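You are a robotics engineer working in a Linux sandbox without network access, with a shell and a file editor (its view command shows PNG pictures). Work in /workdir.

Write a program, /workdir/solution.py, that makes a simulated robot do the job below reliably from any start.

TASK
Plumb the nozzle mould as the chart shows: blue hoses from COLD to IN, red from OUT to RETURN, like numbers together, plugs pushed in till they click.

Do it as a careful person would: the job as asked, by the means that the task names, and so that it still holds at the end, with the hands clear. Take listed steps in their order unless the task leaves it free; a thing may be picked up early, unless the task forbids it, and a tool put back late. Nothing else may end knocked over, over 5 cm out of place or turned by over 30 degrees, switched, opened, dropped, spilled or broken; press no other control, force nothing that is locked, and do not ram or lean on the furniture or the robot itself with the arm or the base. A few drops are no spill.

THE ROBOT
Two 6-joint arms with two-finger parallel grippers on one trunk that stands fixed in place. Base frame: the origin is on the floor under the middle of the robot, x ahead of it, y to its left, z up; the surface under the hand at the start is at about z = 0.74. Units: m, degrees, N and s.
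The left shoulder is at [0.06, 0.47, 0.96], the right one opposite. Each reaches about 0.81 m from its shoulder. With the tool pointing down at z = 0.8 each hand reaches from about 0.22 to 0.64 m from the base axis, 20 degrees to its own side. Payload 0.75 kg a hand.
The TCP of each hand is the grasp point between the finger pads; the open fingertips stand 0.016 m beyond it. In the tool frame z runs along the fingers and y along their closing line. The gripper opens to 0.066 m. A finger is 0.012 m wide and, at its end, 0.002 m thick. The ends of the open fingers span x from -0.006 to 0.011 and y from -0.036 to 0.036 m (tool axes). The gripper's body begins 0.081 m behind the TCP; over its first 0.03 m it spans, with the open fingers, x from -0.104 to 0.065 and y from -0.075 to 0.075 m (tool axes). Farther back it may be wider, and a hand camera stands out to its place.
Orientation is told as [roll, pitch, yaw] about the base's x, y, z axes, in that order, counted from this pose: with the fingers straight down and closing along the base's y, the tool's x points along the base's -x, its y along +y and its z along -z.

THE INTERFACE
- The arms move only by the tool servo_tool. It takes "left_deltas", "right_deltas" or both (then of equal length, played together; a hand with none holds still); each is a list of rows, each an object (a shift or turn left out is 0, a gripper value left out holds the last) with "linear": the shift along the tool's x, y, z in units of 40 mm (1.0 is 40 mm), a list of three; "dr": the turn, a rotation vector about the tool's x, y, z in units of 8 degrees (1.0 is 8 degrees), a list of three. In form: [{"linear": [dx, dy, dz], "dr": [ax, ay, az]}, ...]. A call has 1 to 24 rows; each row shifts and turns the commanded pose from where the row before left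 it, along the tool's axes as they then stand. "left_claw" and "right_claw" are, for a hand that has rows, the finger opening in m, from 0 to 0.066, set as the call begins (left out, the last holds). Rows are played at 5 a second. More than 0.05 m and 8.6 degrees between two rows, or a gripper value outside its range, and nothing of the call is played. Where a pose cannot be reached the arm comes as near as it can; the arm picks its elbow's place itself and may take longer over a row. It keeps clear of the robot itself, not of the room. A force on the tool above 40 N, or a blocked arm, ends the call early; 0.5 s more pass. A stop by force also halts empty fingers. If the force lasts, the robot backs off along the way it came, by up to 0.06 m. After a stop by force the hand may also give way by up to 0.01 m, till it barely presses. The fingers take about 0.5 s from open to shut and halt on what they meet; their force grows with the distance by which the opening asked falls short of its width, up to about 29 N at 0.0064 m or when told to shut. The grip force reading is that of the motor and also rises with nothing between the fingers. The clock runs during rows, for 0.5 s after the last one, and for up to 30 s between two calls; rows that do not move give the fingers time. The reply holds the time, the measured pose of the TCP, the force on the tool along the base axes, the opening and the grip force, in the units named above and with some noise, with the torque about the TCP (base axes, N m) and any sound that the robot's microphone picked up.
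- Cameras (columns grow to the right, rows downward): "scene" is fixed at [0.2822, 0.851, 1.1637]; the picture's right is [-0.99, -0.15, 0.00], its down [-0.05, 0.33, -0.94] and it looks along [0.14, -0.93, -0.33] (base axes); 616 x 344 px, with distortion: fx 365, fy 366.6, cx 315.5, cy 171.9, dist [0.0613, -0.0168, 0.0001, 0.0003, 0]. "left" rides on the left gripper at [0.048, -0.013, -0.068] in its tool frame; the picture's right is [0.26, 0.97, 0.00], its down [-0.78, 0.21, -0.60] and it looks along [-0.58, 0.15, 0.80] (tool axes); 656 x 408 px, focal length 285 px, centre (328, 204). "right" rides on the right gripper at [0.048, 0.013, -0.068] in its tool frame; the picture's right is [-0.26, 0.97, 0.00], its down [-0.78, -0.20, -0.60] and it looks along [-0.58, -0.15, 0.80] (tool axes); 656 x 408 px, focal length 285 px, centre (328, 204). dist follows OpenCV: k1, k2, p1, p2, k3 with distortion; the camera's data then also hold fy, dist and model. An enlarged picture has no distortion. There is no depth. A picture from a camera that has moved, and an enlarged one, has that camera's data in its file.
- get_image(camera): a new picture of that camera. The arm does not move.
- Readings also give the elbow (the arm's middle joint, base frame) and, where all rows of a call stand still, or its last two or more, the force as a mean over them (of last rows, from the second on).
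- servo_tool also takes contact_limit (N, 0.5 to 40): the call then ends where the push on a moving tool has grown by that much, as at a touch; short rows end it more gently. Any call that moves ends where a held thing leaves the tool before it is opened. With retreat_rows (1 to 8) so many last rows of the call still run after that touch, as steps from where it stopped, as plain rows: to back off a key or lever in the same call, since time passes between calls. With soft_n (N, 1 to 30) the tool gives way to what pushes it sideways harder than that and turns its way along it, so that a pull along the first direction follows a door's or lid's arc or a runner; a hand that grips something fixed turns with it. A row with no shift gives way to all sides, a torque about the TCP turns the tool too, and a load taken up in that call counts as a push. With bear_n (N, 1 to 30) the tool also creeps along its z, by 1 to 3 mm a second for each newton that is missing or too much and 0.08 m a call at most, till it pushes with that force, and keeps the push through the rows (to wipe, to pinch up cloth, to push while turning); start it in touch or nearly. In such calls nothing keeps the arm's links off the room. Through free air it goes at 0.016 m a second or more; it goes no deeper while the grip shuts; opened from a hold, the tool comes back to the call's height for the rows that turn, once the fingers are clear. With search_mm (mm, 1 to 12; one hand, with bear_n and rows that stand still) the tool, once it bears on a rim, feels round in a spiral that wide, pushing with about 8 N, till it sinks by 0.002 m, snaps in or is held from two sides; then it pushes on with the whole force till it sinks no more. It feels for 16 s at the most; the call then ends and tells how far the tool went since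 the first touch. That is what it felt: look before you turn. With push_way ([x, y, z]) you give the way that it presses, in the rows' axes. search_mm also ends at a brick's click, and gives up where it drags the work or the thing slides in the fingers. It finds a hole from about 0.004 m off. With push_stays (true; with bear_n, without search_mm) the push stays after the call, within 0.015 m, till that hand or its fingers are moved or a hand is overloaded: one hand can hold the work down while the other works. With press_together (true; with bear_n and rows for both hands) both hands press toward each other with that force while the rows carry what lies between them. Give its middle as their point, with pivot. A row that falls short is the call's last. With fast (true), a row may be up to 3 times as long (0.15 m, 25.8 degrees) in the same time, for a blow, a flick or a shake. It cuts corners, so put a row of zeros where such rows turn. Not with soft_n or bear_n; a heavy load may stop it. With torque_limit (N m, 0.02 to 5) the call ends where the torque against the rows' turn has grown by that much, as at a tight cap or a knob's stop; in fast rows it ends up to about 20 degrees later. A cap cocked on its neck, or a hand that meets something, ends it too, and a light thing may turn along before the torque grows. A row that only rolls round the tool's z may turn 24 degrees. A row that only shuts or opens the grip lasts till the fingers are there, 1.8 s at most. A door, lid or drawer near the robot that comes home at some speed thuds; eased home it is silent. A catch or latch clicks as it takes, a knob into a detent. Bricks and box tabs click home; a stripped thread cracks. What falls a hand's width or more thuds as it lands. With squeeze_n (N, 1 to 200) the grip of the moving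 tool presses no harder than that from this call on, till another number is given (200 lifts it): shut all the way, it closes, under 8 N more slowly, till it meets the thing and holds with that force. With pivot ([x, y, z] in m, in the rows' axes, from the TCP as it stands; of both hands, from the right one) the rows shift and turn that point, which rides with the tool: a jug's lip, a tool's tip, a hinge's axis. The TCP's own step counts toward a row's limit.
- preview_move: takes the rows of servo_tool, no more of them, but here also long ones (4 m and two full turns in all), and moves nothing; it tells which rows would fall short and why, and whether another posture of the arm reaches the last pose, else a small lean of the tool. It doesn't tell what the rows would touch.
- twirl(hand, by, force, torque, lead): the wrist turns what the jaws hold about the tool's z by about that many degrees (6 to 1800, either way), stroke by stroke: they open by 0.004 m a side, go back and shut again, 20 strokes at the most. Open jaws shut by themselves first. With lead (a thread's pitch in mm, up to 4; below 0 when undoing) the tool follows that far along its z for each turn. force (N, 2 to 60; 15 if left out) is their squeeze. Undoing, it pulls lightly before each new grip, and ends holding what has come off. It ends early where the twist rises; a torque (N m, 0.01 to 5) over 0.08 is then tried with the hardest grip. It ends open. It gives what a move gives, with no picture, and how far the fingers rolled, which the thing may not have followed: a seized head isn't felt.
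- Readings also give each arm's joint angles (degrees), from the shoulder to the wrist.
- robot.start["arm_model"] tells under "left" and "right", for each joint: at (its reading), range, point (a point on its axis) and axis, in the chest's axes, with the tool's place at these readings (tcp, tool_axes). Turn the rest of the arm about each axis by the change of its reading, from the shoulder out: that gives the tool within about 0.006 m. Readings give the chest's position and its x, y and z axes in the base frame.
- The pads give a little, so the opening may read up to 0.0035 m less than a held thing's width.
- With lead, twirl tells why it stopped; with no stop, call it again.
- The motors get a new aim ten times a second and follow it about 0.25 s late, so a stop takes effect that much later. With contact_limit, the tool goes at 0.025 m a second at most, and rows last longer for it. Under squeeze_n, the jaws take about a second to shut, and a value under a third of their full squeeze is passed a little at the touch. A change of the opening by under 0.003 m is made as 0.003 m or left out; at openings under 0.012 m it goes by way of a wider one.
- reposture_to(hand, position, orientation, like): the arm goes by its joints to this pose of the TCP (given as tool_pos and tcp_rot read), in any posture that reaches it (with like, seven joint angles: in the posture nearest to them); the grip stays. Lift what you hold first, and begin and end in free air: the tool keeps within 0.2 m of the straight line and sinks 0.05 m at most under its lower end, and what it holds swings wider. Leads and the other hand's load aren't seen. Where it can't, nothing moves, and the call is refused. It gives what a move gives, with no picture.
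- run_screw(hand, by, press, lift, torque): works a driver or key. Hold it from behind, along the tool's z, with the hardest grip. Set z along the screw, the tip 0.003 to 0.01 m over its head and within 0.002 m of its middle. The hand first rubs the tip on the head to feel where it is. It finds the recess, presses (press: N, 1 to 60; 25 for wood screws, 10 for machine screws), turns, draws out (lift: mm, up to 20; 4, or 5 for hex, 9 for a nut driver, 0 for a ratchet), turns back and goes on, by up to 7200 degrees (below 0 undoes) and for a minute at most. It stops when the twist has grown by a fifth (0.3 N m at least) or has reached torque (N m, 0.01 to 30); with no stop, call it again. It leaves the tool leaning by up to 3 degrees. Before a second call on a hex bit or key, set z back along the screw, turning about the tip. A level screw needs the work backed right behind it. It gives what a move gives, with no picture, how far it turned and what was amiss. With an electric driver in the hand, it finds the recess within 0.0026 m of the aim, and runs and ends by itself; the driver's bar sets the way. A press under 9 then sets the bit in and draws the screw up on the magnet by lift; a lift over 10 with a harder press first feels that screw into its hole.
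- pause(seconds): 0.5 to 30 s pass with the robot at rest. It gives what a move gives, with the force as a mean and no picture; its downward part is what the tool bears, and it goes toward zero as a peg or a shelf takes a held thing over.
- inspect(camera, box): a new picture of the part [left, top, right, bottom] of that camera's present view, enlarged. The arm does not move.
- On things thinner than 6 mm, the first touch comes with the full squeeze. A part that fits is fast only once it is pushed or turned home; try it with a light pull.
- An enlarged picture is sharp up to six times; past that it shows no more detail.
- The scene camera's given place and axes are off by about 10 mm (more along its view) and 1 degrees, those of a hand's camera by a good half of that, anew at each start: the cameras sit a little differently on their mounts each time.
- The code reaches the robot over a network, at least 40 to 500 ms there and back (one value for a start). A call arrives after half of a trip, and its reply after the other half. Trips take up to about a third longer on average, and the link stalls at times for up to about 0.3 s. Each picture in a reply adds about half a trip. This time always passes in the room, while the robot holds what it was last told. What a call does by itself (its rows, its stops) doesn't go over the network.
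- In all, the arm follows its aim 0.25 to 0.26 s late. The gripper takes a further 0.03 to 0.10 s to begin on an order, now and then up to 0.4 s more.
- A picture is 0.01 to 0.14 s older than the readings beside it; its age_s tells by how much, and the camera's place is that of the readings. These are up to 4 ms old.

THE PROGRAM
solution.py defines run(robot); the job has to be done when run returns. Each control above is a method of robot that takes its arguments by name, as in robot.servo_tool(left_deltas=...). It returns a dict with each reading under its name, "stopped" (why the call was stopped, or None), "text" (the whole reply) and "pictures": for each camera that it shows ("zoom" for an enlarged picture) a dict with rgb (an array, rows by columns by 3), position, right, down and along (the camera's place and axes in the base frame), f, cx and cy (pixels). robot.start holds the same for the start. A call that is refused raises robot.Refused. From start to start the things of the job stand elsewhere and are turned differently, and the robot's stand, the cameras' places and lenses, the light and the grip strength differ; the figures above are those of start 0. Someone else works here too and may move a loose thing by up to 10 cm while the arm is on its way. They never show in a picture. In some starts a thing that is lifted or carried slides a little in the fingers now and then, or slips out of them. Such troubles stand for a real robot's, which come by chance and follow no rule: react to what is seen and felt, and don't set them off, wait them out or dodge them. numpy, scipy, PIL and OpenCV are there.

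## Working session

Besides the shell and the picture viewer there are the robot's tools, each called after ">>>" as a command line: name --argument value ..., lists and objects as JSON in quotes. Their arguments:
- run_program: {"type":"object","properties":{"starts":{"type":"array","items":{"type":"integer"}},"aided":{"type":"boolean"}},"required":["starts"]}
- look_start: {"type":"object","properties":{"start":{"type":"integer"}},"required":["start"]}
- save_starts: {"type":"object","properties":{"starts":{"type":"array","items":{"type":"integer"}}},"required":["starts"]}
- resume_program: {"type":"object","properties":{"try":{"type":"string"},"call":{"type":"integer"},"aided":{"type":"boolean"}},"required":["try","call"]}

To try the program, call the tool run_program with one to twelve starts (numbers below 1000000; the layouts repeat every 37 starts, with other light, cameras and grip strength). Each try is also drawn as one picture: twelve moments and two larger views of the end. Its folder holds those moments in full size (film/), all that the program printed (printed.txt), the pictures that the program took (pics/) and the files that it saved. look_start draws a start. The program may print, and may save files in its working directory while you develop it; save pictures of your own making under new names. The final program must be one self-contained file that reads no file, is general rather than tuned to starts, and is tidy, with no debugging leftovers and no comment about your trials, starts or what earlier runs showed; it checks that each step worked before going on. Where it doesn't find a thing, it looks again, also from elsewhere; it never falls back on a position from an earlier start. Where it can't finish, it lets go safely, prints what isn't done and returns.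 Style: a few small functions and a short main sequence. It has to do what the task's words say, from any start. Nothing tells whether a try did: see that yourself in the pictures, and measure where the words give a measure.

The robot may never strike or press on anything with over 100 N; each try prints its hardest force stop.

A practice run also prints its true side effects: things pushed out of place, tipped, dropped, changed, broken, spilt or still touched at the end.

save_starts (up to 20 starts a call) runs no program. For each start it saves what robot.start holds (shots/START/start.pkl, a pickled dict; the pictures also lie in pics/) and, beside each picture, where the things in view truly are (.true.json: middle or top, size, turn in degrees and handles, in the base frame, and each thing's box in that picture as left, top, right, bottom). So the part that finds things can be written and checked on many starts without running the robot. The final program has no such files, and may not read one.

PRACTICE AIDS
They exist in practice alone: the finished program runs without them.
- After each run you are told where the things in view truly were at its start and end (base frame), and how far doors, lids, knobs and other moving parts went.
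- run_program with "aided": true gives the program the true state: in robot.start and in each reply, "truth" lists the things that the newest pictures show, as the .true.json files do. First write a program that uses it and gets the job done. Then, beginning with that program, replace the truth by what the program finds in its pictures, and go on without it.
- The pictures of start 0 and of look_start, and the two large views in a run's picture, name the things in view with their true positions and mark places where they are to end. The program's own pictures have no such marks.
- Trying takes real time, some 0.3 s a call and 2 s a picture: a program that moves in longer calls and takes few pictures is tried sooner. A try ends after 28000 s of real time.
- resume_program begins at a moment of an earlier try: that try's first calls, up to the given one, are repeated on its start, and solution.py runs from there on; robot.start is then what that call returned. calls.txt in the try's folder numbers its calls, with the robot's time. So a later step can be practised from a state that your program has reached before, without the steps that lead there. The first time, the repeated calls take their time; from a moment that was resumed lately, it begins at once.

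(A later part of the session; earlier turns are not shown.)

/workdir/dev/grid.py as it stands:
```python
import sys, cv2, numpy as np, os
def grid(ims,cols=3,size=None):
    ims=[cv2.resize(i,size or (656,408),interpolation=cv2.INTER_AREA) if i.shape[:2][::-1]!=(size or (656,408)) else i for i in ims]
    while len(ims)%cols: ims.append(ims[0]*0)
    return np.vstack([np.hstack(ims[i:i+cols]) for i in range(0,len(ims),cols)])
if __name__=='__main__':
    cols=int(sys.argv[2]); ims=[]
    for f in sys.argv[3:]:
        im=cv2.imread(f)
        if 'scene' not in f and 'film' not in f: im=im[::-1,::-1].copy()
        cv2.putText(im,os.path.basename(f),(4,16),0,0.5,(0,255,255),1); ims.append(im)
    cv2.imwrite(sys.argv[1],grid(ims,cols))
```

```bash
cd /workdir; cat src/e_hand.py; cat dev/footer.py dev/build.sh
```

```text
# Points on the hand with its fingers ajar, in the tool's axes; the first four are the fingertips.
HAND = np.array([(x, sign * y, z) for x, y, z in [
    (0, 13, 16), (10, 13, 16), (-7, 21, 0), (14, 21, 0), (-16, 30, -20), (-16, 13, -20), (20, 30, -20), (-28, 37, -48),
    (-28, 15, -48), (32, 37, -45), (-22, 76, -74), (-22, 50, -74), (-22, 20, -74), (22, 76, -74), (0, 76, -74),
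    (-33, 76, -100), (-33, 30, -100), (-100, 31, -95), (-113, 31, -120), (-62, 31, -112), (60, 22, -70)]
    for sign in (1, -1)]) / 1000
GRIP_POINT, GRIP_AT = np.array([0, 0, 0.0105]), -0.009      # this point of the tool goes to this place on a plug
HOVER, CARRY_Z = 0.05, TABLE + 0.095
DIP = 0.1           # a level push makes the arm rise, so it is aimed down by this slope
WIGGLE = [(24, -0.2), (24, 0.2), (26, -0.3), (26, 0.3), (26, 0), (28, -0.2), (28, 0.2), (29, 0)]     # force, slope
LEAD = 0.072        # a command much farther from the hand than this counts as a blocked arm


def holding(middle, axis, pitch, roll):
    """The tool's pose for holding a plug, with the fingertips no lower than the table."""
    R = attitude(axis, pitch, roll)
    p = middle + GRIP_AT * axis - R @ GRIP_POINT
    return p + R[:, 2] / R[2, 2] * max(0, TABLE - (p + HAND[:4] @ R.T)[:, 2].min()), R


def strain(arm, station, p, R):
    """Zero for an easy pose with room to spare, 100 or more for one that will not do."""
    ease, room = arm.ease(p, R), station.clearance(p + HAND @ R.T)
    return max(0, 20 - ease) + 3 * max(0, 10 - ease) + 3000 * max(0, 0.008 - room) + 100 * (ease < 3 or room < 0.002)


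def intrusion(p, R, points):
    """How deep the fingers, taken as one wedge, cut into any of these points as they come down to a pose."""
    x, y, z = np.moveaxis((points[:, None] - p - np.arange(0, 0.06, 0.005)[:, None] * UP) @ R, -1, 0)
    back = 0.016 - z
    return np.min([back, 0.013 + 0.4 * back - np.abs(y), 0.008 + 0.35 * back - np.abs(x - 0.003)], axis=0).max(initial=-1)


def effort(arm, station, p, R, others):
    """Like strain, for reaching down to a pose between the points of other hoses."""
    return max(strain(arm, station, p + height * UP, R) for height in (0, HOVER)) + 9000 * max(0, intrusion(p, R, others) + 0.006)


def holds(station, plug, socket, others):
    """The arm, pitch and two rolls that could take a plug from where it lies to a socket, each with its cost."""
    axis = station.frame(socket[0])[0]
    seat = station.place(socket) - FRONT * axis
    for arm, pitch in itertools.product(station.arms, (15, 20, 25, 30, 35)):
        askew = np.degrees(np.arccos(unit((seat - arm.points[0]) * [1, 1, 0]) @ axis))
        put, put_roll = min((strain(arm, station, *holding(seat, axis, pitch, roll)) + abs(roll) / 2, roll)
                            for roll in (0, -12, 12, -24, 24))
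        for roll in (0, -7, 7, -14, 14) if put < 100 else ():
            take = effort(arm, station, *holding(plug.middle, plug.axis, pitch, roll), others)
            if take < 100:
                yield take + put + abs(roll) + abs(pitch - 24) / 3 + max(0, askew - 35), (arm, pitch, roll, put_roll)


def holds_plug(arm):
    return abs(arm.width() - 0.015) < 0.0025


def grasp(arm, plug):
    """Shuts the fingers on a plug; gives its middle and axis in the tool's axes, or None."""
    arm.grip(0.0)
    p, R = arm.pose()
    note('  grip', arm.width() * 1e3, arm.reply[arm.hand + '_gripper_force'], R.T @ (plug.middle - p) * 1e3)
    if holds_plug(arm):
        return R.T @ (plug.middle - p) * [1, 0, 1], unit(R.T @ plug.axis * [1, 0, 1])


def hover(arm, p, R):
    """Brings the fingers, ajar, over a pose; gives the arm's lag there, or None."""
    if arm.go((p + 0.1 * UP - 0.02 * unit(R[:, 2] * [1, 1, 0]), R), claw=AJAR):
        return arm.glide(p + HOVER * UP, R, -UP)


def descend(arm, p, R, lag):
    """Goes on down to a pose; False if something is in the fingers' way."""
    for _ in range(3):
        lag = arm.glide(p + 0.022 * UP, R, -UP, lag)
        miss = arm.pose()[0] - p - 0.022 * UP
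        note('  glide', miss * 1e3, np.degrees(lag))
        if miss[2] > 0.007:
            return False
        if np.linalg.norm(miss) < 0.0015:
            break
    arm.slide(p, R, lag)
    note('  down', (arm.pose()[0] - p) * 1e3)
    return arm.pose()[0][2] < p[2] + 0.009


def pick(arm, plug, pitch, roll):
    """Looks at a loose plug from close by and, if it still lies there, grasps it."""
    lag, before = hover(arm, *holding(plug.middle, plug.axis, pitch, roll)), plug.middle
    if lag is None:
        return None
    share = plug.locate(zoom(arm, plug.middle, 270), (0.004, 0.004, 0.002, 0.12, 0.04))
    note('hover', round(share, 2), (plug.middle - before) * 1e3, plug.middle * 1e3)
    there = share > 0.45 and np.linalg.norm(plug.middle - before) < 0.012
    if there and descend(arm, *holding(plug.middle, plug.axis, pitch, roll), lag):
        return grasp(arm, plug)


def tug(arm, start, goal):
    """Takes a hose at one pose, lifts it a little and draws it to another."""
    lag = hover(arm, *start)
    if lag is not None and descend(arm, *start, lag):
        arm.grip(0.0)
        note('  pinch', arm.width() * 1e3)
        if 0.004 < arm.width() < 0.012:
            arm.go(*((p + 0.018 * UP, R) for p, R in (start, goal)), step=0.008)


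def let_go(arm):
    """Opens the fingers and draws them up."""
    arm.grip(CLEAR)
    p, R = arm.pose()
    arm.go((p - 0.04 * R[:, 2], R), (p - 0.08 * R[:, 2] + 0.04 * UP, R), step=0.015)
    arm.sync()


class Delivery:
    """A held plug on its way into a socket."""

    def __init__(self, arm, station, plug, held, socket, roll):
        self.arm, self.station, self.plug, self.held, self.socket, self.roll = arm, station, plug, held, socket, roll
        self.axis, self.place = station.frame(socket[0])[0], station.place(socket)
        self.source, self.lag = arm.pose(), SAG

    def presenting(self, depth, offset=0.0):
        """The tool's pose that puts the plug along the socket, with its tip this deep."""
        middle, own = self.held
        R = attitude(self.axis, 0, self.roll) @ attitude(FINGERS_DOWN @ own, 0).T @ FINGERS_DOWN
        return self.place + depth * self.axis + offset - R @ (middle + TIP * own), R

    def tip(self):
        """Where the tip is from the socket's mouth: how deep, to the left and up."""
        p, R = self.arm.pose()
        return self.station.frame(self.socket[0]) @ (p + R @ (self.held[0] + TIP * self.held[1]) - self.place)

    def over(self, p, R):
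        """A pose at carrying height over p, drawn back from the sockets."""
        return np.r_[(p - max(0, (p - self.place) @ self.axis + 0.07) * self.axis)[:2], CARRY_Z], R

    def carry(self):
        """Lifts the plug over the other hoses and brings it in front of the socket."""
        p, R = self.source
        return self.arm.go((p + 0.025 * UP, R), self.over(p, R), self.over(*self.presenting(-0.045)), step=0.02)

    def put_back(self):
        p, R = self.source
        self.arm.go(self.over(*self.arm.pose()), self.over(p, R), (p + 0.03 * UP, R), (p + 0.01 * UP, R), step=0.015)

    def look(self):
        """Sees how the plug sits in the fingers now; gives the view, or None if the plug is not found there."""
        p, R = self.arm.pose()
        plug, view = self.plug, zoom(self.arm, p + R @ (self.held[0] + 0.013 * self.held[1]), 280)
        for scale in 1, 2.5:
            plug.middle, plug.axis = p + R @ self.held[0], R @ self.held[1]
            share = plug.locate(view, (0.003 * scale, 0.0007, 0.0025 * scale, 0.015, 0.12 * scale), held=True)
            now = R.T @ (plug.middle - p), R.T @ plug.axis
            note('look', round(share, 2), (now[0] - self.held[0]) * 1e3, np.degrees(now[1] - self.held[1]))
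            if share > 0.5:
                self.held = now
                return view

    def line_up(self):
        """Looks at the plug and the socket together; False if the plug is not held so that it can go in."""
        arm = self.arm
        p, R = self.presenting(-0.024, -0.006 * UP)
        self.lag = arm.glide(p - 0.007 * arm.side * R[:, 1], R, self.axis)
        view = holds_plug(arm) and self.look()
        if not view:
            return False
        seen, share = self.station.refine(view, self.socket)
        note('socket', round(share, 2), (seen - self.place) * 1e3)
        if share > 0.3:
            self.place = seen
        note('strain', round(arm.ease(*self.presenting(TIP - FRONT))), round(strain(arm, self.station, *self.presenting(TIP - FRONT))))
        return strain(arm, self.station, *self.presenting(TIP - FRONT)) < 100

    def press(self, force, rows, learn=0.0, slope=0.0):
        """Bends the soft joints so that the tip pushes in with this force, and steers the plug level and straight."""
        arm, q, (depth, aside, _) = self.arm, self.arm.joints(), self.tip()
        left = np.cross(UP, self.axis)
        astray = arm.aim(*self.presenting(depth, aside * left)) - q
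        self.lag = self.lag + learn * astray
        J, lever = arm.jacobian(q), self.place + (depth - 0.004) * self.axis - arm.pose()[0]
        along, across = (J.T @ np.r_[way, np.cross(lever, way)] / STIFFNESS for way in (self.axis + (slope - DIP) * UP, left))
        most = LEAD / np.linalg.norm(J[:3, 0])
        side = (np.clip(force * along[0], -most, most) - force * along[0]) / across[0]
        arm.play(list(np.linspace(arm.command, q + astray + self.lag + force * along + side * across, rows + 1)[1:]))
        note('  push', force, round(side), self.tip() * 1e3, np.degrees(arm.pose()[1] @ self.held[1] - self.axis)[1:], arm.reply[arm.hand + '_ft_force'], arm.sounds[-1], (arm.reply['stopped'] or '')[30:55])

    def enter(self):
        """Brings the tip before the hole until it arrives true, then slides it in; False on a miss."""
        for _ in range(8):
            self.lag = self.arm.glide(*self.presenting(-0.002), self.axis, self.lag)
            note('  glide', self.tip() * 1e3, np.degrees(self.lag))
            if np.linalg.norm(self.tip()[1:]) < 0.0007:
                break
        self.arm.slide(*self.presenting(0.002), self.lag, step=0.0015)
        note('  enter', self.tip() * 1e3)
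        for force in 5, 9:
            self.press(force, 3)
        return self.tip()[0] > 0.0018

    def click(self):
        """Pushes harder step by step, at last with a wiggle, till the plug is heard to snap in; then eases off."""
        lag, sounds = self.lag, self.arm.sounds
        self.place = self.place + self.tip()[2] * UP
        sounds.clear()
        for force, slope in [(force, 0) for force in (12, 14, 16, 18, 20, 21, 22, 23, 24)] + WIGGLE:
            self.press(force, 2, 0.5, slope)
            depth, aside, up = self.tip()
            if "snap" in "".join(sounds) or np.hypot(aside, up) > 0.005 or depth > 0.02:
                break
        self.arm.play([self.arm.joints()] * 2)
        self.lag = lag
        return "snap" in "".join(sounds)

    def seat(self):
        """Pushes the entered plug home, with a new grip if need be. Gives "home", "loose" or, if it is out, None."""
        for _ in range(3):
            if self.click():
                return "home"
            seen, (depth, aside, up) = self.look(), self.tip()
            note('seat', self.tip() * 1e3)
            if not seen or depth < 0.004 or np.hypot(aside, up) > 0.003:
                return None
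            self.arm.grip(AJAR)
            self.arm.grip(0.0)
            self.look()
        return "loose"

    def finish(self):
        """Gives "home" or "loose" for a plug left in the socket, None for one that was lost or put back."""
        for _ in range(4 * self.carry()):
            if not self.line_up():
                break
            state = self.enter() and self.seat()
            if state:
                return state
            self.arm.slide(*self.presenting(-0.015), self.lag - 1.2 * self.arm.drag)
        if self.arm.width() > 0.004:
            self.put_back()


# ---- development harness ----
import pickle as _pk, time as _tm, traceback as _tb
np.set_printoptions(precision=4, suppress=True, linewidth=200)
class _Rec:
    def __init__(s, robot):
        s.r, s.start, s.Refused = robot, robot.start, robot.Refused
        s.log = [('start', {}, s.pack(robot.start))]
    def pack(s, r):
        r = {k: v for k, v in r.items() if k != 'text' or r.get('stopped') or 'short' in v or len(v) < 500}
        r['pictures'] = {k: {**p, 'rgb': cv2.imencode('.png', p['rgb'], [cv2.IMWRITE_PNG_COMPRESSION, 1])[1]} for k, p in (r.get('pictures') or {}).items()}
        return r
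    def __getattr__(s, name):
        def call(**k):
            try: r = getattr(s.r, name)(**k)
            except s.Refused as e:
                s.log.append((name, k, str(e))); print('REFUSED', name, str(e)[:200]); raise
            s.log.append((name, k, s.pack(r)))
            return r
        return call
def note(tag, *values):
    REC.log.append(('note', tag, values))
    with np.printoptions(precision=3 if tag == 'MOVE' else 1): _notes.write(' '.join([str(len(REC.log) - 1), tag, *map(str, values)]) + '\n'); _notes.flush()
_run = run
def run(robot):
    global REC, _notes
    _notes = open('notes.txt', 'w')
    REC = _Rec(robot); t = _tm.time(); c = _tm.process_time()
    try: _run(REC)
    except Exception: print(_tb.format_exc()[-1500:])
    finally: _pk.dump(REC.log, open('log.pkl', 'wb'))
    print('calls', len(REC.log), 'real', round(_tm.time() - t), 'cpu', round(_tm.process_time() - c))
cd /workdir; cat src/[a-f]_*.py dev/footer.py > solution.py; python3 -m pyflakes solution.py 2>/dev/null; python3 -c "import ast;ast.parse(open('solution.py').read())"
```

```bash
cd /workdir; cat src/f_job.py
```

```text
COLOURS = ["blue", "blue", "red", "red"]                    # of the hoses in each row
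SLANTS = [(0.0, 0, -10), (0.04, 25, 5), (-0.04, -25, -20)]   # for views of the table: shift, yaw and pitch


def find_hoses(station, row):
    """Traces the unfinished hoses of a row's colour; looks from other sides as well while a plug is missing."""
    arm, colour, (inner, outer) = station.arms[row // 2], COLOURS[row], [(1, 0), (2, 3)][row // 2]
    ahead, left, _ = station.frame(inner)
    middle = station.rows[1:3, :3].mean(0) - 0.13 * ahead - 0.045 * UP
    count = sum((outer, number) not in station.filled for number in range(3))
    seated = [Plug(colour, station.place(socket) - FRONT * ahead, ahead, socket) for socket in station.filled
              if socket[0] == inner and partner(socket) not in station.filled]
    park(station.arms[1 - row // 2])
    arm.grip(OPEN)
    views = []
    for shift, yaw, pitch in SLANTS:
        for aside in -0.02, 0.1, 0.22, 0.34, 0.46:
            target = middle + (aside + shift) * arm.side * left
            if look_at(arm, target, 0.42, station.rows[inner, 3] + np.radians(yaw), pitch):
                views.append(zoom(arm, target - 0.03 * ahead, 410))
        scan = Scan(views, colour, station)
        hoses = list(scan.hoses((seated + scan.plugs())[:8], count, arm.side * left))
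        if sum(not (hose.plug.hidden or hose.far.hidden) for hose in hoses) >= count:
            break
    return hoses


def foresight(station, options):
    """For each hose and socket, the least that loose plugs come to lie under hanging hoses if that one is next."""
    @functools.lru_cache(None)
    def cover(hose, socket):
        depth = intrusion(*holding(hose.plug.middle, hose.plug.axis, 24, 0), station.arc(socket))
        return 4000 * np.clip(depth + 0.02, 0, 0.04)

    @functools.lru_cache(None)
    def total(hose, socket, options):
        rest = frozenset(option for option in options if option[0] is not hose and option[1] != socket)
        passed = {s for _, s in rest if s[0] == socket[0] and (s[1] - socket[1]) * (partner(s)[0] - s[0]) > 0}
        return (5 * len(passed) + sum(cover(other, socket) for other in {other for other, _ in rest})
                + min((total(*option, rest) for option in rest), default=0))

    return [total(*option, frozenset(options)) for option in options]


def obstacles(station, hoses, own):
    """Points on all hoses but one."""
    traced = [hose.far.socket for hose in hoses]
    return np.vstack([np.zeros((0, 3))] + [hose.course for hose in hoses if hose is not own]
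                     + [station.arc(socket) for socket in station.filled if socket not in traced])


def tugs(station, hose, others):
    """Ways to draw a plug into the open by its hose: cost, arm, and the poses to take it at and to leave it at."""
    random, plug, course = np.random.default_rng(0), hose.plug, hose.course
    hanging, frame = others[others[:, 2] > TABLE + 0.02], station.frame(1)
    for _ in range(900):
        i = int(15 + 65 * random.random() ** 2)
        reach, spot, way = i * STITCH, course[i], unit(course[i - 2] - course[i + 2])
        shift = random.uniform(0.03, 0.1) * heading(random.uniform(-np.pi, np.pi))
        twist = turn(UP * random.normal(0, 0.5) * (reach < 0.1))
        axis = way * random.choice([1, -1])
        p, R = holding(spot - GRIP_AT * axis - 0.004 * UP, axis, 15, 0)
        middle = np.r_[(spot + shift + twist @ (plug.middle - spot))[:2], TABLE + BODY_R]
        ahead, aside, _ = frame @ (middle - station.rows[1:3, :3].mean(0))
        span = np.linalg.norm(spot + shift - hose.far.middle) - max(np.linalg.norm(spot - hose.far.middle), 0.8 * (0.4 - reach))
        edge = ((course + shift - station.rows[1, :3]) @ frame[0]).min()
        if not (-0.22 < ahead < -0.045 and abs(aside) < 0.52 and edge > -0.31) or (hose.far.socket and span > 0):
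            continue
        after = min(effort(arm, station, *holding(middle, unit(twist @ plug.axis * [1, 1, 0]), 24, 0), others) for arm in station.arms)
        path = max(intrusion(p + share * shift + 0.015 * UP, R, hanging) for share in (0.25, 0.5, 0.75, 1))
        after += 9000 * max(0, path + 0.006) + 150 * reach * (2 + unit(shift) @ way) + 150 * np.linalg.norm(shift)
        for arm in station.arms:
            cost = max(effort(arm, station, p, R, others), strain(arm, station, p + shift, twist @ R))
            if cost < 100:
                yield cost + after, arm, (p, R), (p + shift, twist @ R)


def within_reach(arm, p, R):
    return arm.can_go((p + 0.1 * UP, R), (p - 0.008 * UP, R))


def setback(failures, point):
    """A cost for trying again where a grasp has already been tried."""
    return 50 * sum(np.linalg.norm(point - at) < 0.012 for at in failures)


def connect_one(station, hoses, options, failures):
    """Takes the best of the options' plugs to its socket; False if none can be taken where it lies."""
    moves = []
    for (hose, socket), burial in zip(options, foresight(station, options)):
        trouble = hose.doubt + setback(failures, hose.plug.middle)
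        if trouble < 100 and not hose.plug.hidden:
            moves += [(burial + trouble + 30 * hose.under + cost / 2, hose.plug, socket, *hold)
                      for cost, hold in holds(station, hose.plug, socket, obstacles(station, hoses, hose))]
    for cost, plug, socket, arm, pitch, take_roll, put_roll in sorted(moves, key=lambda move: move[0]):
        if within_reach(arm, *holding(plug.middle, plug.axis, pitch, take_roll)):
            note('MOVE', round(cost), plug.middle, socket, arm.hand, pitch, take_roll, put_roll)
            failures.append(plug.middle)
            with free_hand(station, arm):
                held = pick(arm, plug, pitch, take_roll)
                state = held and Delivery(arm, station, plug, held, socket, put_roll).finish()
                note('DONE', state)
                if state:
                    station.filled[socket] = state == "home"
            return True
    return False


def free_one(station, hoses, due, failures):
    """Draws one of the plugs that are due to where it can be seen and taken."""
    moves = [(cost + setback(failures, start[0]), arm, start, goal)
             for hose in due for cost, arm, start, goal in tugs(station, hose, obstacles(station, hoses, hose))]
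    for cost, arm, start, goal in sorted(moves, key=lambda move: move[0])[:30]:
        if within_reach(arm, *start) and within_reach(arm, *goal):
            note('TUG', round(cost), arm.hand, start[0] * 1e3, (goal[0] - start[0]) * 1e3, np.degrees(rotvec(goal[1] @ start[1].T)))
            failures.append(start[0])
            with free_hand(station, arm):
                tug(arm, start, goal)
            return


@contextlib.contextmanager
def free_hand(station, arm):
    """Gives an arm the table to itself, and has it let go in the end."""
    park(station.arms[arm is station.arms[0]])
    with contextlib.suppress(OutOfReach, arm.robot.Refused):
        yield
    let_go(arm)


def fill(station, rows):
    """Plugs hoses into these rows: any loose one at the mould, the one from the partner socket at a block."""
    failures = []
    for _ in range(4 + 6 * len(rows)):
        sockets = [socket for socket in itertools.product(rows, range(3))
                   if socket not in station.filled and (socket[0] in (1, 2) or partner(socket) in station.filled)]
        if not sockets:
            return
        hoses = [hose for row in sorted({row for row, _ in sockets}) for hose in find_hoses(station, row)]
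        options = [(hose, socket) for hose in hoses for socket in sockets if hose.plug.colour == COLOURS[socket[0]]
                   and hose.far.socket == (None if socket[0] in (1, 2) else partner(socket))]
        if not connect_one(station, hoses, options, failures):
            free_one(station, hoses, [hose for hose in hoses if hose in dict(options)], failures)


def run(robot):
    arms = [Arm(robot, hand) for hand in ("left", "right")]
    for arm in arms:
        arm.sync()
    for arm in arms:
        park(arm)
        View(arm)
    station = Station(arms)
    if station.survey():
        note('cal', station.rows, [arm.errors for arm in arms])
        for rows in (1, 2), (0,), (3,):
            fill(station, rows)
    for arm in arms:
        park(arm)
    for row, number in itertools.product(range(4), range(3)):
        if not station.filled.get((row, number)):
            print(f"Not done: no plug has clicked into {ROWS[row]} {number + 1}.")
```

```bash
cd /workdir; ls runs | tail -5; ls runs/029* | head -30; cat dev/sumr.py; cat dev/t20.py; cat dev/lib.py
```

```text
029_start15
029_start16
029_start17
029_start5
029_start9
runs/029_start11:
calls.txt
film
film.png
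log.pkl
notes.txt
pics
printed.txt
solution.py

runs/029_start12:
calls.txt
film
film.png
log.pkl
notes.txt
pics
printed.txt
solution.py

runs/029_start14:
calls.txt
film
film.png
log.pkl
notes.txt
pics
printed.txt
solution.py

import sys,glob,re
run=int(sys.argv[1]); starts=sys.argv[2:] or sorted((d.split('start')[-1] for d in glob.glob(f'/workdir/runs/{run:03d}_start*')),key=int)
for s in starts:
    try: T=open(f'/workdir/runs/{run:03d}_start{s}/notes.txt').read().splitlines()
    except Exception: continue
    out=[]; cur=None
    for l in T:
        w=l.split()
        if len(w)<2 or not w[0].isdigit(): continue
        if w[1]=='scan':
            c=[int(x) for x in re.findall(r'\((\d+), \[',l)]
            m=c[1]-c[0] if len(c)>1 else 0
            if (m<20 or int(w[3])%2) and not (out and out[-1].startswith('<') and out[-1].split()[1]==w[2][0]+w[3]): out.append(f'<{w[0]} {w[2][0]}{w[3]} m{m}>')
        elif w[1]=='MOVE': cur=dict(i=w[0],s=''.join(re.findall(r'\((\d), (\d)\)',l)[0]),e=0,f='',x='',st=0)
        elif w[1]=='TUG': out.append(f'{{{w[0]} TUG {w[2]}}}'); cur=dict(x='',st=0)
        elif w[1]=='pinch': out.append('p%.1f'%float(w[2]))
        elif w[1]=='enter': cur['e']+=1
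        elif w[1]=='seat': cur['x']+='R'
        elif w[1]=='hover':
            cur['st']=1
            if float(w[2])<0.7: cur['x']+='h'+w[2]
        elif w[1]=='down': cur['st']=2
        elif w[1]=='grip':
            cur['st']=3
            if not 12.5<float(w[2])<17.5: cur['x']+='g%.0f'%float(w[2])
        elif w[1]=='look' and float(w[2])<0.55: cur['x']+='l'
        elif w[1]=='push' and 'snap' in l: cur['f']=w[2]
        elif w[1]=='DONE':
            ok=w[2]=='home' and cur['e']<=2 and not cur['x'] and int(cur['f'] or 0)<25
            out.append(cur['s']+"'"*(cur['e']-1) if ok else f"[{cur['i']} {cur['s']} e{cur['e']} f{cur['f']} {cur['x']} {w[2]}{'' if w[2]=='home' else cur['st']}]")
        elif w[1].isupper() and w[1] not in('MOVE','DONE'): out.append(f'{{{w[0]} {" ".join(w[1:])[:60]}}}')
    print(s,':',' '.join(out))
"plan offline from a logged scan"
from lib import *
run,start=sys.argv[1:3]; ns,L,arms,st=setup(run,start,'abcdef'); ns['REC']=types.SimpleNamespace(log=[]); ns['note']=lambda *a:print('  ',*a); globals().update(ns); ims=[]
use=[int(a) for a in sys.argv[3].split(',')]
for want in map(int,sys.argv[4:]):
    i,idx=min(scans(L),key=lambda s:abs(s[0]-want)); col=L[i][2][0]
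    st.filled={}
    for n,k,r in L[:i]:
        if n=='note' and k=='MOVE': sock=r[2]
        if n=='note' and k=='DONE' and r[0]: st.filled[sock]=True
    V=[view_at(View,arms,j) for j in idx]; sc=Scan(V,col,st); t0=time.time()
    P=[Plug(col,m,a,s) for m,a,s in L[i+1][2] if s]+sc.plugs(); inner=1 if col=='blue' else 2
    H=list(sc.hoses(P,sum((inner^1,n) not in st.filled for n in range(3)),np.array([0,1 if col=='blue' else -1,0])))
    free=[(inner,n) for n in range(3) if (inner,n) not in st.filled]
    opts=[(h,s) for h in H for s in free if not h.far.socket] if free else [(h,partner(h.far.socket)) for h in H if h.far.socket]
    t1=time.time(); F=foresight(st,opts); best={}
    for (h,s),f in zip(opts,F):
        o=obstacles(st,H,h); c=min(holds(st,h.plug,s,o),key=lambda c:c[0],default=None)
        print('    ',(h.plug.middle*1e3).round(),'hidden'*h.plug.hidden,s,'burial',round(f),'doubt',round(h.doubt),'under',h.under,'intr',round(1e3*intrusion(*holding(h.plug.middle,h.plug.axis,24,0),o)),c and (round(c[0]),c[1][0].hand,c[1][1:]))
        if c and not h.plug.hidden: best[h]=1
    t2=time.time(); T=[]
    for h in dict(opts):
        if h not in best: 
            tg=sorted(tugs(st,h,obstacles(st,H,h)),key=lambda t:t[0]); T+=tg[:1]
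            for c,a,s,g in tg[:2]: print('    tug',len(tg),round(c),a.hand,(s[0]*1e3).round(),((g[0]-s[0])*1e3).round(),np.degrees(rotvec(g[1]@s[1].T)).round())
    print('   times',round(t1-t0,1),round(t2-t1,1),round(time.time()-t2,1))
    for v in [V[u] for u in use]:
        im=v.rgb.copy(); line=lambda pts,c,w=1: cv2.polylines(im,[np.int32(v.pixel(np.array(pts))*16)],False,c,w,cv2.LINE_AA,4)
        for h,c in zip(H,((255,255,0),(0,255,0),(255,0,255),(0,255,255))): line(h.course,c); cv2.circle(im,tuple(np.int32(v.pixel(h.plug.middle)).tolist()),4,(0,0,0) if h.plug.hidden else (255,255,255),-1)
        for s in st.filled: line(st.arc(s),(255,255,255))
        for c,a,s,g in T:
            p,q=(x[0]+x[1]@GRIP_POINT for x in (s,g)); line([p,q],(0,0,0),2); cv2.circle(im,tuple(np.int32(v.pixel(p)).tolist()),4,(0,255,0),-1)
        ims.append(upright(im,f'{start} {i}'))
show(ims,len(use))
import pickle,glob,sys,types,cv2,numpy as np,time
sys.path.insert(0,'/workdir/dev')
from grid import grid
np.set_printoptions(precision=4,suppress=True,linewidth=200)
def unpack(r):
    if isinstance(r,dict) and r.get('pictures'):
        r=dict(r); r['pictures']={k:{**p,'rgb':cv2.imdecode(p['rgb'],1)} for k,p in r['pictures'].items()}
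    return r
def rundir(run,start=None):
    return sorted(glob.glob(f'/workdir/runs/{int(run):03d}_start'+('*' if start is None else str(start))))[0]
def load(run,start=None): return pickle.load(open(rundir(run,start)+'/log.pkl','rb'))
def pics(L):
    for i,(n,k,r) in enumerate(L):
        if n in('get_image','inspect'): yield i,k['camera'],list(unpack(r)['pictures'].values())[0]
def show(ims,cols=3,size=None,name='a'):
    cv2.imwrite(f'/workdir/view/{name}.png',grid(ims,cols,size))
def upright(rgb,text='',flip=True):
    im=(rgb[::-1,::-1,::-1] if flip else rgb[...,::-1]).copy(); cv2.putText(im,str(text),(4,18),0,0.6,(0,255,255),1); return im
def source(parts='abcdef'):
    return ''.join(open(f).read() for f in sorted(glob.glob('/workdir/src/*.py')) if f.split('/')[-1][0] in parts)
class Fake:
    "serves one logged picture at a time"
    def __init__(s,L): s.L=L; s.start=unpack(L[0][2]); s.i=0
    def get_image(s,**k): return unpack(s.L[s.i][2])
    inspect=get_image
def view_at(View,arms,i):
    rb=arms[0].robot; L=rb.L; a=arms[L[i][1]['camera']=='right']
    a.reply=next(r for n,k,r in L[i::-1] if isinstance(r,dict) and 'left_tool_pos' in r); rb.i=i
    v=View(a); v.i=i; v.rgb=list(rb.get_image()['pictures'].values())[0]['rgb']; return v
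def setup(run,start,parts='abcde'):
    "namespace with arms and station as calibrated in that run"
    ns={'note':lambda *a:None}; exec(source(parts),ns)
    L=load(run,start); rb=Fake(L); arms=[ns['Arm'](rb,h) for h in('left','right')]
    st=ns['Station'](arms)
    cal=[r for n,k,r in L if n=='note' and k=='cal']
    if cal:
        st.rows=cal[-1][0]
        for a,e in zip(arms,cal[-1][1]): a.errors=e
    return ns,L,arms,st
def draw(v,outlines,scale=2,flip=True):
    im=cv2.resize(v.rgb[...,::-1],None,fx=scale,fy=scale,interpolation=cv2.INTER_CUBIC)
    for pts,col in outlines:
        for p in v.pixel(pts): cv2.circle(im,tuple(np.int32((p+0.5)*scale-0.5+0.5).clip(-5000,5000).tolist()),1,col,-1)
    return im[::-1,::-1].copy() if flip else im
def callno(run,start,idx,base=0):
    return base+sum(1 for n,k,r in load(run,start)[1:idx+1] if n!='note')
def scans(L):
    "for each scan: index of its note and of its pictures"
    out=[]; idx=[]
    for i,(n,k,r) in enumerate(L):
        if n in('get_image','inspect'): idx.append(i)
        elif n=='note' and k=='scan':
            again=out and L[out[-1][0]][2][0]==r[0] and run_is_new(L,out[-1][0],i)
            out.append((i,(out[-1][1] if again else [])+idx)); idx=[]
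        elif n=='note' and k in('cal','MOVE','DONE'): idx=[]
    return out
def true_hoses(L,idx,col):
    "hose centre -> set of its plugs' centres, from the truth beside the pictures idx"
    H={}
    for j in idx:
        cur=None
        for t in L[j][2].get('truth') or []:
            if t['name']==col+' hose':
                cur=next((k for k in H if np.linalg.norm(np.subtract(k,t['centre']))<0.004),tuple(t['centre'])); H.setdefault(cur,[])
            elif t['name']==col+' hose plug' and cur is not None:
                if all(np.linalg.norm(np.subtract(c,t['centre']))>0.004 for c in H[cur]): H[cur].append(t['centre'])
            elif 'plug' not in t['name']: cur=None
    return list(H.values())
def owner(H,m):
    d=[(np.linalg.norm(np.subtract(c,m)),h) for h,cs in enumerate(H) for c in cs]
    return min(d)[1] if d and min(d)[0]<0.016 else None

def run_is_new(L,a,b):
    "no gripper opening between two scan notes: the second adds views to the first"
    return not any(n=='servo_tool' and any('claw' in key for key in k) for n,k,r in L[a:b])
```

```bash
cd /workdir; python3 dev/sumr.py 29 9 11 14 17 2>&1 | cut -c1-220
```

```text
9 : <70 b5 m65> 22 <168 b5 m66> [209 21 e0 f  None3] <243 b5 m63> 12 [359 21 e0 f  None3] 10 [487 11 e1 f20 R home] <592 r5 m41> [620 21 e0 f  None3] <655 r5 m41> {684 TUG 37} p6.1 <708 r5 m46> 21 <797 r5 m42> {826 TUG 7
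11 : 21 <141 b6 m18> 22 20 12 10 [435 11 e0 f  None2]
14 : 22 [160 21 e0 f  None3] [211 11 e0 f  None3] 10 [335 21 e0 f  None3] 11 12 [517 21 e0 f  None3] [553 21 e0 f  None3] [589 21 e0 f  None3] [627 21 e0 f  None3] {664 TUG 44} p6.5 21 {754 TUG 28} p6.2 20 01 02 00' 30 3
17 : 11 12 [243 22 e0 f  None3] 10 [360 22 e0 f  None3] [396 21 e0 f  None3] 22 [494 21 e0 f  None3] [534 21 e0 f  None3] [570 21 e0 f  None3] [608 21 e0 f  None3] {645 TUG 23} p6.1 21 20 02 01 00' 30 31' 32
```

```bash
cd /workdir; python3 dev/sumr.py 29 9; grep -E "MOVE|TUG|DONE|strain|scan|pinch" runs/029_start9/notes.txt | cut -c1-200; cat runs/029_start9/printed.txt
```

```text
9 : <70 b5 m65> 22 <168 b5 m66> [209 21 e0 f  None3] <243 b5 m63> 12 [359 21 e0 f  None3] 10 [487 11 e1 f20 R home] <592 r5 m41> [620 21 e0 f  None3] <655 r5 m41> {684 TUG 37} p6.1 <708 r5 m46> 21 <797 r5 m42> {826 TUG 74} p5.2 <852 r5 m28> {881 TUG 62} <902 r5 m20> {931 TUG 66} p4.9 <957 r5 m23> {986 TUG 54} p5.5 <1012 r5 m48> {1041 TUG 23} p6.4 02 01 00' 31 32
70 scan blue 5 [(90, [(0, 1), (2, 3), (4, 4)]), (155, [(0, 1), (2, 2), (3, 3), (4, 4)])]
82 scan blue 5 [(97, [(0, 1), (2, 3), (4, 4)]), (154, [(0, 1), (2, 2), (3, 3), (4, 4)])]
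94 scan blue 5 [(105, [(0, 1), (2, 3), (4, 4)]), (158, [(0, 1), (2, 2), (3, 3), (4, 4)])]
108 scan red 6 [(85, [(0, 5), (1, 3), (2, 4)]), (352, [(0, 5), (1, 1), (2, 4), (3, 3)])]
111 MOVE 61 [ 0.472 -0.309  0.746] (2, 2) right 35 0 -12
128 strain 25 0
152 DONE home
168 scan blue 5 [(92, [(0, 1), (2, 4), (3, 3)]), (158, [(0, 0), (1, 1), (2, 4), (3, 3)])]
180 scan blue 5 [(99, [(0, 1), (2, 3), (4, 4)]), (156, [(0, 1), (2, 2), (3, 3), (4, 4)])]
192 scan blue 5 [(97, [(0, 1), (2, 3), (4, 4)]), (154, [(0, 1), (2, 2), (3, 3), (4, 4)])]
206 scan red 6 [(113, [(0, 3), (1, 4), (2, 5)]), (362, [(0, 0), (1, 4), (2, 5), (3, 3)])]
209 MOVE 62 [ 0.315 -0.09   0.747] (2, 1) right 20 0 0
225 strain 17 157
227 DONE None
243 scan blue 5 [(94, [(0, 4), (1, 3), (2, 2)]), (157, [(0, 0), (1, 3), (2, 2), (4, 4)])]
255 scan blue 5 [(94, [(0, 1), (2, 3), (4, 4)]), (154, [(0, 1), (2, 2), (3, 3), (4, 4)])]
267 scan blue 5 [(96, [(0, 1), (2, 3), (4, 4)]), (155, [(0, 1), (2, 2), (3, 3), (4, 4)])]
281 scan red 6 [(105, [(0, 3), (1, 4), (2, 5)]), (355, [(0, 0), (1, 4), (2, 5), (3, 3)])]
284 MOVE 70 [ 0.527 -0.113  0.747] (1, 2) right 35 7 0
300 strain 27 0
326 DONE home
342 scan blue 6 [(94, [(0, 3), (1, 5), (2, 4)]), (347, [(0, 0), (1, 5), (2, 4), (3, 3)])]
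356 scan red 6 [(98, [(0, 1), (2, 5), (3, 4)]), (348, [(0, 0), (1, 1), (2, 5), (3, 4)])]
359 MOVE 14 [ 0.39  -0.123  0.747] (2, 1) right 20 14 0
375 strain 29 123
377 DONE None
393 scan blue 6 [(96, [(0, 2), (1, 5), (3, 4)]), (348, [(0, 0), (1, 5), (2, 2), (3, 4)])]
407 scan red 6 [(104, [(0, 1), (2, 3), (4, 5)]), (353, [(0, 0), (1, 1), (2, 3), (4, 5)])]
410 MOVE 35 [ 0.454 -0.035  0.747] (1, 0) left 35 -14 -24
429 strain 11 9
455 DONE home
470 scan blue 6 [(123, [(0, 3), (1, 4), (2, 5)]), (375, [(0, 3), (1, 1), (2, 5), (4, 4)])]
484 scan red 6 [(98, [(0, 2), (1, 5), (3, 4)]), (350, [(0, 0), (1, 5), (2, 2), (3, 4)])]
487 MOVE 33 [ 0.335 -0.149  0.746] (1, 1) right 35 0 0
505 strain 22 5
577 DONE home
592 scan red 5 [(130, [(0, 1), (2, 4), (3, 3)]), (171, [(0, 0), (1, 1), (2, 4), (3, 3)])]
604 scan red 5 [(137, [(0, 1), (2, 2), (3, 4)]), (175, [(0, 0), (1, 1), (2, 2), (3, 4)])]
617 scan red 6 [(229, [(0, 1), (2, 5), (3, 4)]), (386, [(0, 1), (2, 2), (3, 4), (5, 5)])]
620 MOVE 64 [ 0.389 -0.124  0.746] (2, 1) right 20 -14 0
638 strain 31 120
640 DONE None
655 scan red 5 [(130, [(0, 1), (2, 2), (3, 4)]), (171, [(0, 0), (1, 1), (2, 2), (3, 4)])]
667 scan red 5 [(137, [(0, 1), (2, 2), (3, 4)]), (174, [(0, 0), (1, 1), (2, 2), (3, 4)])]
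680 scan red 5 [(138, [(0, 1), (2, 2), (3, 4)]), (172, [(0, 0), (1, 1), (2, 2), (3, 4)])]
684 TUG 37 right [ 354.8 -155.9  758.3] [-50.   30.4   0. ] [ -0.   -0.  -43.5]
692   pinch 6.1000000000000005
708 scan red 5 [(127, [(0, 3), (1, 4), (2, 2)]), (173, [(0, 0), (1, 4), (2, 2), (3, 3)])]
720 scan red 5 [(130, [(0, 3), (1, 4), (2, 2)]), (174, [(0, 0), (1, 4), (2, 2), (3, 3)])]
733 scan red 5 [(122, [(0, 1), (2, 2), (3, 4)]), (167, [(0, 0), (1, 1), (2, 2), (3, 4)])]
736 MOVE 10 [ 0.354 -0.078  0.746] (2, 1) right 20 -7 0
754 strain 30 16
782 DONE home
797 scan red 5 [(141, [(0, 2), (1, 3), (4, 4)]), (183, [(0, 2), (1, 1), (3, 3), (4, 4)])]
809 scan red 5 [(143, [(0, 3), (1, 4), (2, 2)]), (181, [(0, 3), (1, 1), (2, 2), (4, 4)])]
822 scan red 5 [(142, [(0, 3), (1, 4), (2, 2)]), (183, [(0, 3), (1, 1), (2, 2), (4, 4)])]
826 TUG 74 right [406.4 -91.8 778.8] [-47.2  86.1   0. ] [0. 0. 0.]
836   pinch 5.2
852 scan red 5 [(149, [(0, 2), (1, 4), (3, 3)]), (177, [(0, 2), (1, 1), (3, 3), (4, 4)])]
864 scan red 5 [(163, [(0, 4), (1, 2), (3, 3)]), (182, [(0, 4), (1, 1), (2, 2), (3, 3)])]
877 scan red 5 [(159, [(0, 4), (1, 2), (3, 3)]), (181, [(0, 4), (1, 1), (2, 2), (3, 3)])]
881 TUG 62 right [375.2 -15.9 757. ] [-15.3  30.7   0. ] [0. 0. 0.]
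902 scan red 5 [(167, [(0, 2), (1, 4), (3, 3)]), (187, [(0, 2), (1, 1), (3, 3), (4, 4)])]
914 scan red 5 [(169, [(0, 2), (1, 3), (4, 4)]), (185, [(0, 2), (1, 1), (3, 3), (4, 4)])]
927 scan red 5 [(168, [(0, 4), (1, 2), (3, 3)]), (187, [(0, 4), (1, 1), (2, 2), (3, 3)])]
931 TUG 66 right [368.4 -40.3 761.1] [-32.   41.1   0. ] [0. 0. 0.]
941   pinch 4.8999999999999995
957 scan red 5 [(156, [(0, 3), (1, 2), (4, 4)]), (179, [(0, 3), (1, 1), (2, 2), (4, 4)])]
969 scan red 5 [(175, [(0, 2), (1, 3), (4, 4)]), (183, [(0, 2), (1, 1), (3, 3), (4, 4)])]
982 scan red 5 [(174, [(0, 2), (1, 3), (4, 4)]), (187, [(0, 2), (1, 1), (3, 3), (4, 4)])]
986 TUG 54 right [364.7   4.1 758.2] [-6.4 30.   0. ] [0. 0. 0.]
996   pinch 5.5
1012 scan red 5 [(125, [(0, 2), (1, 3), (4, 4)]), (173, [(0, 0), (1, 3), (2, 2), (4, 4)])]
1024 scan red 5 [(133, [(0, 3), (1, 2), (4, 4)]), (177, [(0, 0), (1, 2), (3, 3), (4, 4)])]
1037 scan red 5 [(128, [(0, 3), (1, 2), (4, 4)]), (174, [(0, 0), (1, 2), (3, 3), (4, 4)])]
1041 TUG 23 left [382.5  41.7 758. ] [-54.5 -21.3   0. ] [ -0.    0.  -57.6]
1050   pinch 6.4
1067 scan red 4 [(85, [(0, 2), (1, 3)]), (132, [(0, 2), (1, 1), (3, 3)])]
1079 scan red 4 [(93, [(0, 3), (1, 2)]), (135, [(0, 0), (1, 2), (3, 3)])]
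1092 scan red 4 [(92, [(0, 3), (1, 2)]), (134, [(0, 0), (1, 2), (3, 3)])]
1105 scan red 4 [(80, [(0, 3), (1, 2)]), (127, [(0, 0), (1, 2), (3, 3)])]
1117 scan red 4 [(83, [(0, 3), (1, 2)]), (127, [(0, 0), (1, 2), (3, 3)])]
1130 scan red 4 [(82, [(0, 3), (1, 2)]), (128, [(0, 0), (1, 2), (3, 3)])]
1144 scan blue 6 [(117, [(0, 5), (1, 4), (2, 3)]), (240, [(0, 3), (1, 4), (2, 5)])]
1147 MOVE 29 [0.407 0.13  0.749] (0, 2) left 25 14 0
1163 strain 23 0
1189 DONE home
1204 scan blue 4 [(105, [(0, 3), (1, 2)]), (342, [(0, 0), (1, 2), (3, 3)])]
1207 MOVE 0 [0.291 0.147 0.749] (0, 1) left 25 0 0
1223 strain 28 0
1249 DONE home
1264 scan blue 2 [(47, [(0, 1)]), (300, [(0, 0), (1, 1)])]
1267 MOVE 0 [0.47  0.225 0.749] (0, 0) left 25 0 0
1283 strain 27 0
1303 strain 28 0
1329 DONE home
1345 scan red 4 [(80, [(0, 2), (1, 3)]), (126, [(0, 0), (1, 3), (2, 2)])]
1357 scan red 4 [(88, [(0, 3), (1, 2)]), (132, [(0, 0), (1, 2), (3, 3)])]
1370 scan red 4 [(84, [(0, 3), (1, 2)]), (128, [(0, 0), (1, 2), (3, 3)])]
1373 MOVE 2 [ 0.267 -0.435  0.747] (3, 1) right 20 0 0
1390 strain 17 3
1424 DONE home
1439 scan red 2 [(38, [(0, 1)]), (90, [(0, 0), (1, 1)])]
1451 scan red 2 [(44, [(0, 1)]), (90, [(0, 0), (1, 1)])]
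1464 scan red 2 [(40, [(0, 1)]), (90, [(0, 0), (1, 1)])]
1467 MOVE 6 [ 0.493 -0.552  0.746] (3, 2) right 20 -7 0
1485 strain 18 2
1513 DONE home
Not done: no plug has clicked into OUT 1.
Not done: no plug has clicked into RETURN 1.
calls 1518 real 1982 cpu 563
```

View /workdir/runs/029_start9/film.png

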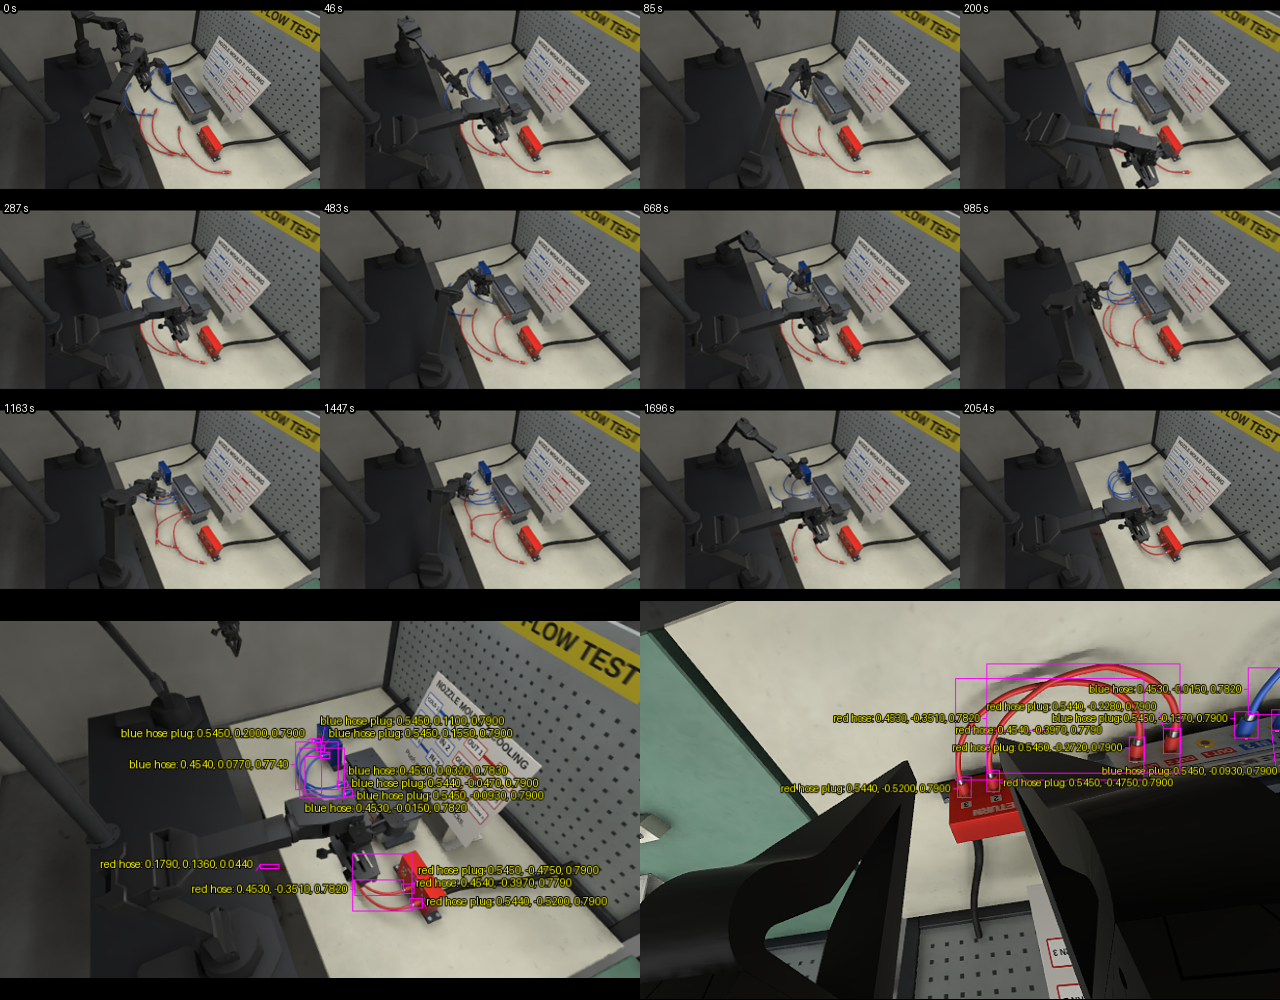

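```bash
cd /workdir/dev; python3 t20.py 29 9 0,1 108 484 592 797 2>&1 | cut -c1-200
```

```text
   scan red 6 [(85, [(0, 5), (1, 3), (2, 4)]), (352, [(0, 5), (1, 1), (2, 4), (3, 3)])]
     [ 391. -122.  747.]  (2, 0) burial 10 doubt 0 under False intr -43 (27, 'right', (35, 14, 0))
     [ 391. -122.  747.]  (2, 1) burial 26 doubt 0 under False intr -43 (29, 'right', (20, 14, 0))
     [ 391. -122.  747.]  (2, 2) burial 52 doubt 0 under False intr -43 (29, 'right', (20, 14, 0))
     [ 472. -309.  746.]  (2, 0) burial 10 doubt 0 under False intr -69 (4, 'right', (35, 0, 0))
     [ 472. -309.  746.]  (2, 1) burial 5 doubt 0 under False intr -69 (7, 'right', (35, 0, 0))
     [ 472. -309.  746.]  (2, 2) burial 0 doubt 0 under False intr -69 (10, 'right', (35, 0, -12))
     [315. -90. 747.]  (2, 0) burial 10 doubt 0 under False intr -62 (12, 'right', (20, 0, 0))
     [315. -90. 747.]  (2, 1) burial 26 doubt 0 under False intr -62 (12, 'right', (20, 0, 0))
     [315. -90. 747.]  (2, 2) burial 52 doubt 0 under False intr -62 (12, 'right', (20, 0, 0))
   times 7.2 0.6 0.0
   scan red 6 [(98, [(0, 2), (1, 5), (3, 4)]), (350, [(0, 0), (1, 5), (2, 2), (3, 4)])]
     [ 390. -123.  747.]  (2, 0) burial 5 doubt 0 under False intr -43 (27, 'right', (35, 14, 0))
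     [ 390. -123.  747.]  (2, 1) burial 0 doubt 0 under False intr -43 (30, 'right', (20, 14, 0))
     [314. -89. 747.]  (2, 0) burial 5 doubt 0 under False intr -62 (12, 'right', (20, 0, 0))
     [314. -89. 747.]  (2, 1) burial 0 doubt 0 under False intr -62 (12, 'right', (20, 0, 0))
   times 5.8 0.3 0.0
   scan red 5 [(130, [(0, 1), (2, 4), (3, 3)]), (171, [(0, 0), (1, 1), (2, 4), (3, 3)])]
     [ 389. -124.  746.]  (2, 0) burial 5 doubt 0 under False intr -20 (28, 'right', (20, -14, 0))
     [ 389. -124.  746.]  (2, 1) burial 0 doubt 0 under False intr -20 (28, 'right', (20, -14, 0))
     [520. -73. 740.] hidden (2, 0) burial 5 doubt 0 under False intr 24 None
     [520. -73. 740.] hidden (2, 1) burial 0 doubt 0 under False intr 24 None
    tug 137 41 right [ 438. -139.  762.] [-52. -64.   0.] [0. 0. 0.]
    tug 137 43 right [ 436. -141.  763.] [-77. -46.   0.] [0. 0. 0.]
   times 4.6 0.3 2.2
   scan red 5 [(141, [(0, 2), (1, 3), (4, 4)]), (183, [(0, 2), (1, 1), (3, 3), (4, 4)])]
     [525. -32. 748.] hidden (2, 0) burial 0 doubt 0 under False intr 23 None
    tug 92 93 right [ 387. -130.  760.] [-54.  78.   0.] [0. 0. 0.]
    tug 92 100 right [ 397. -113.  760.] [-53.  69.   0.] [0. 0. 0.]
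   times 4.7 0.1 1.8
```

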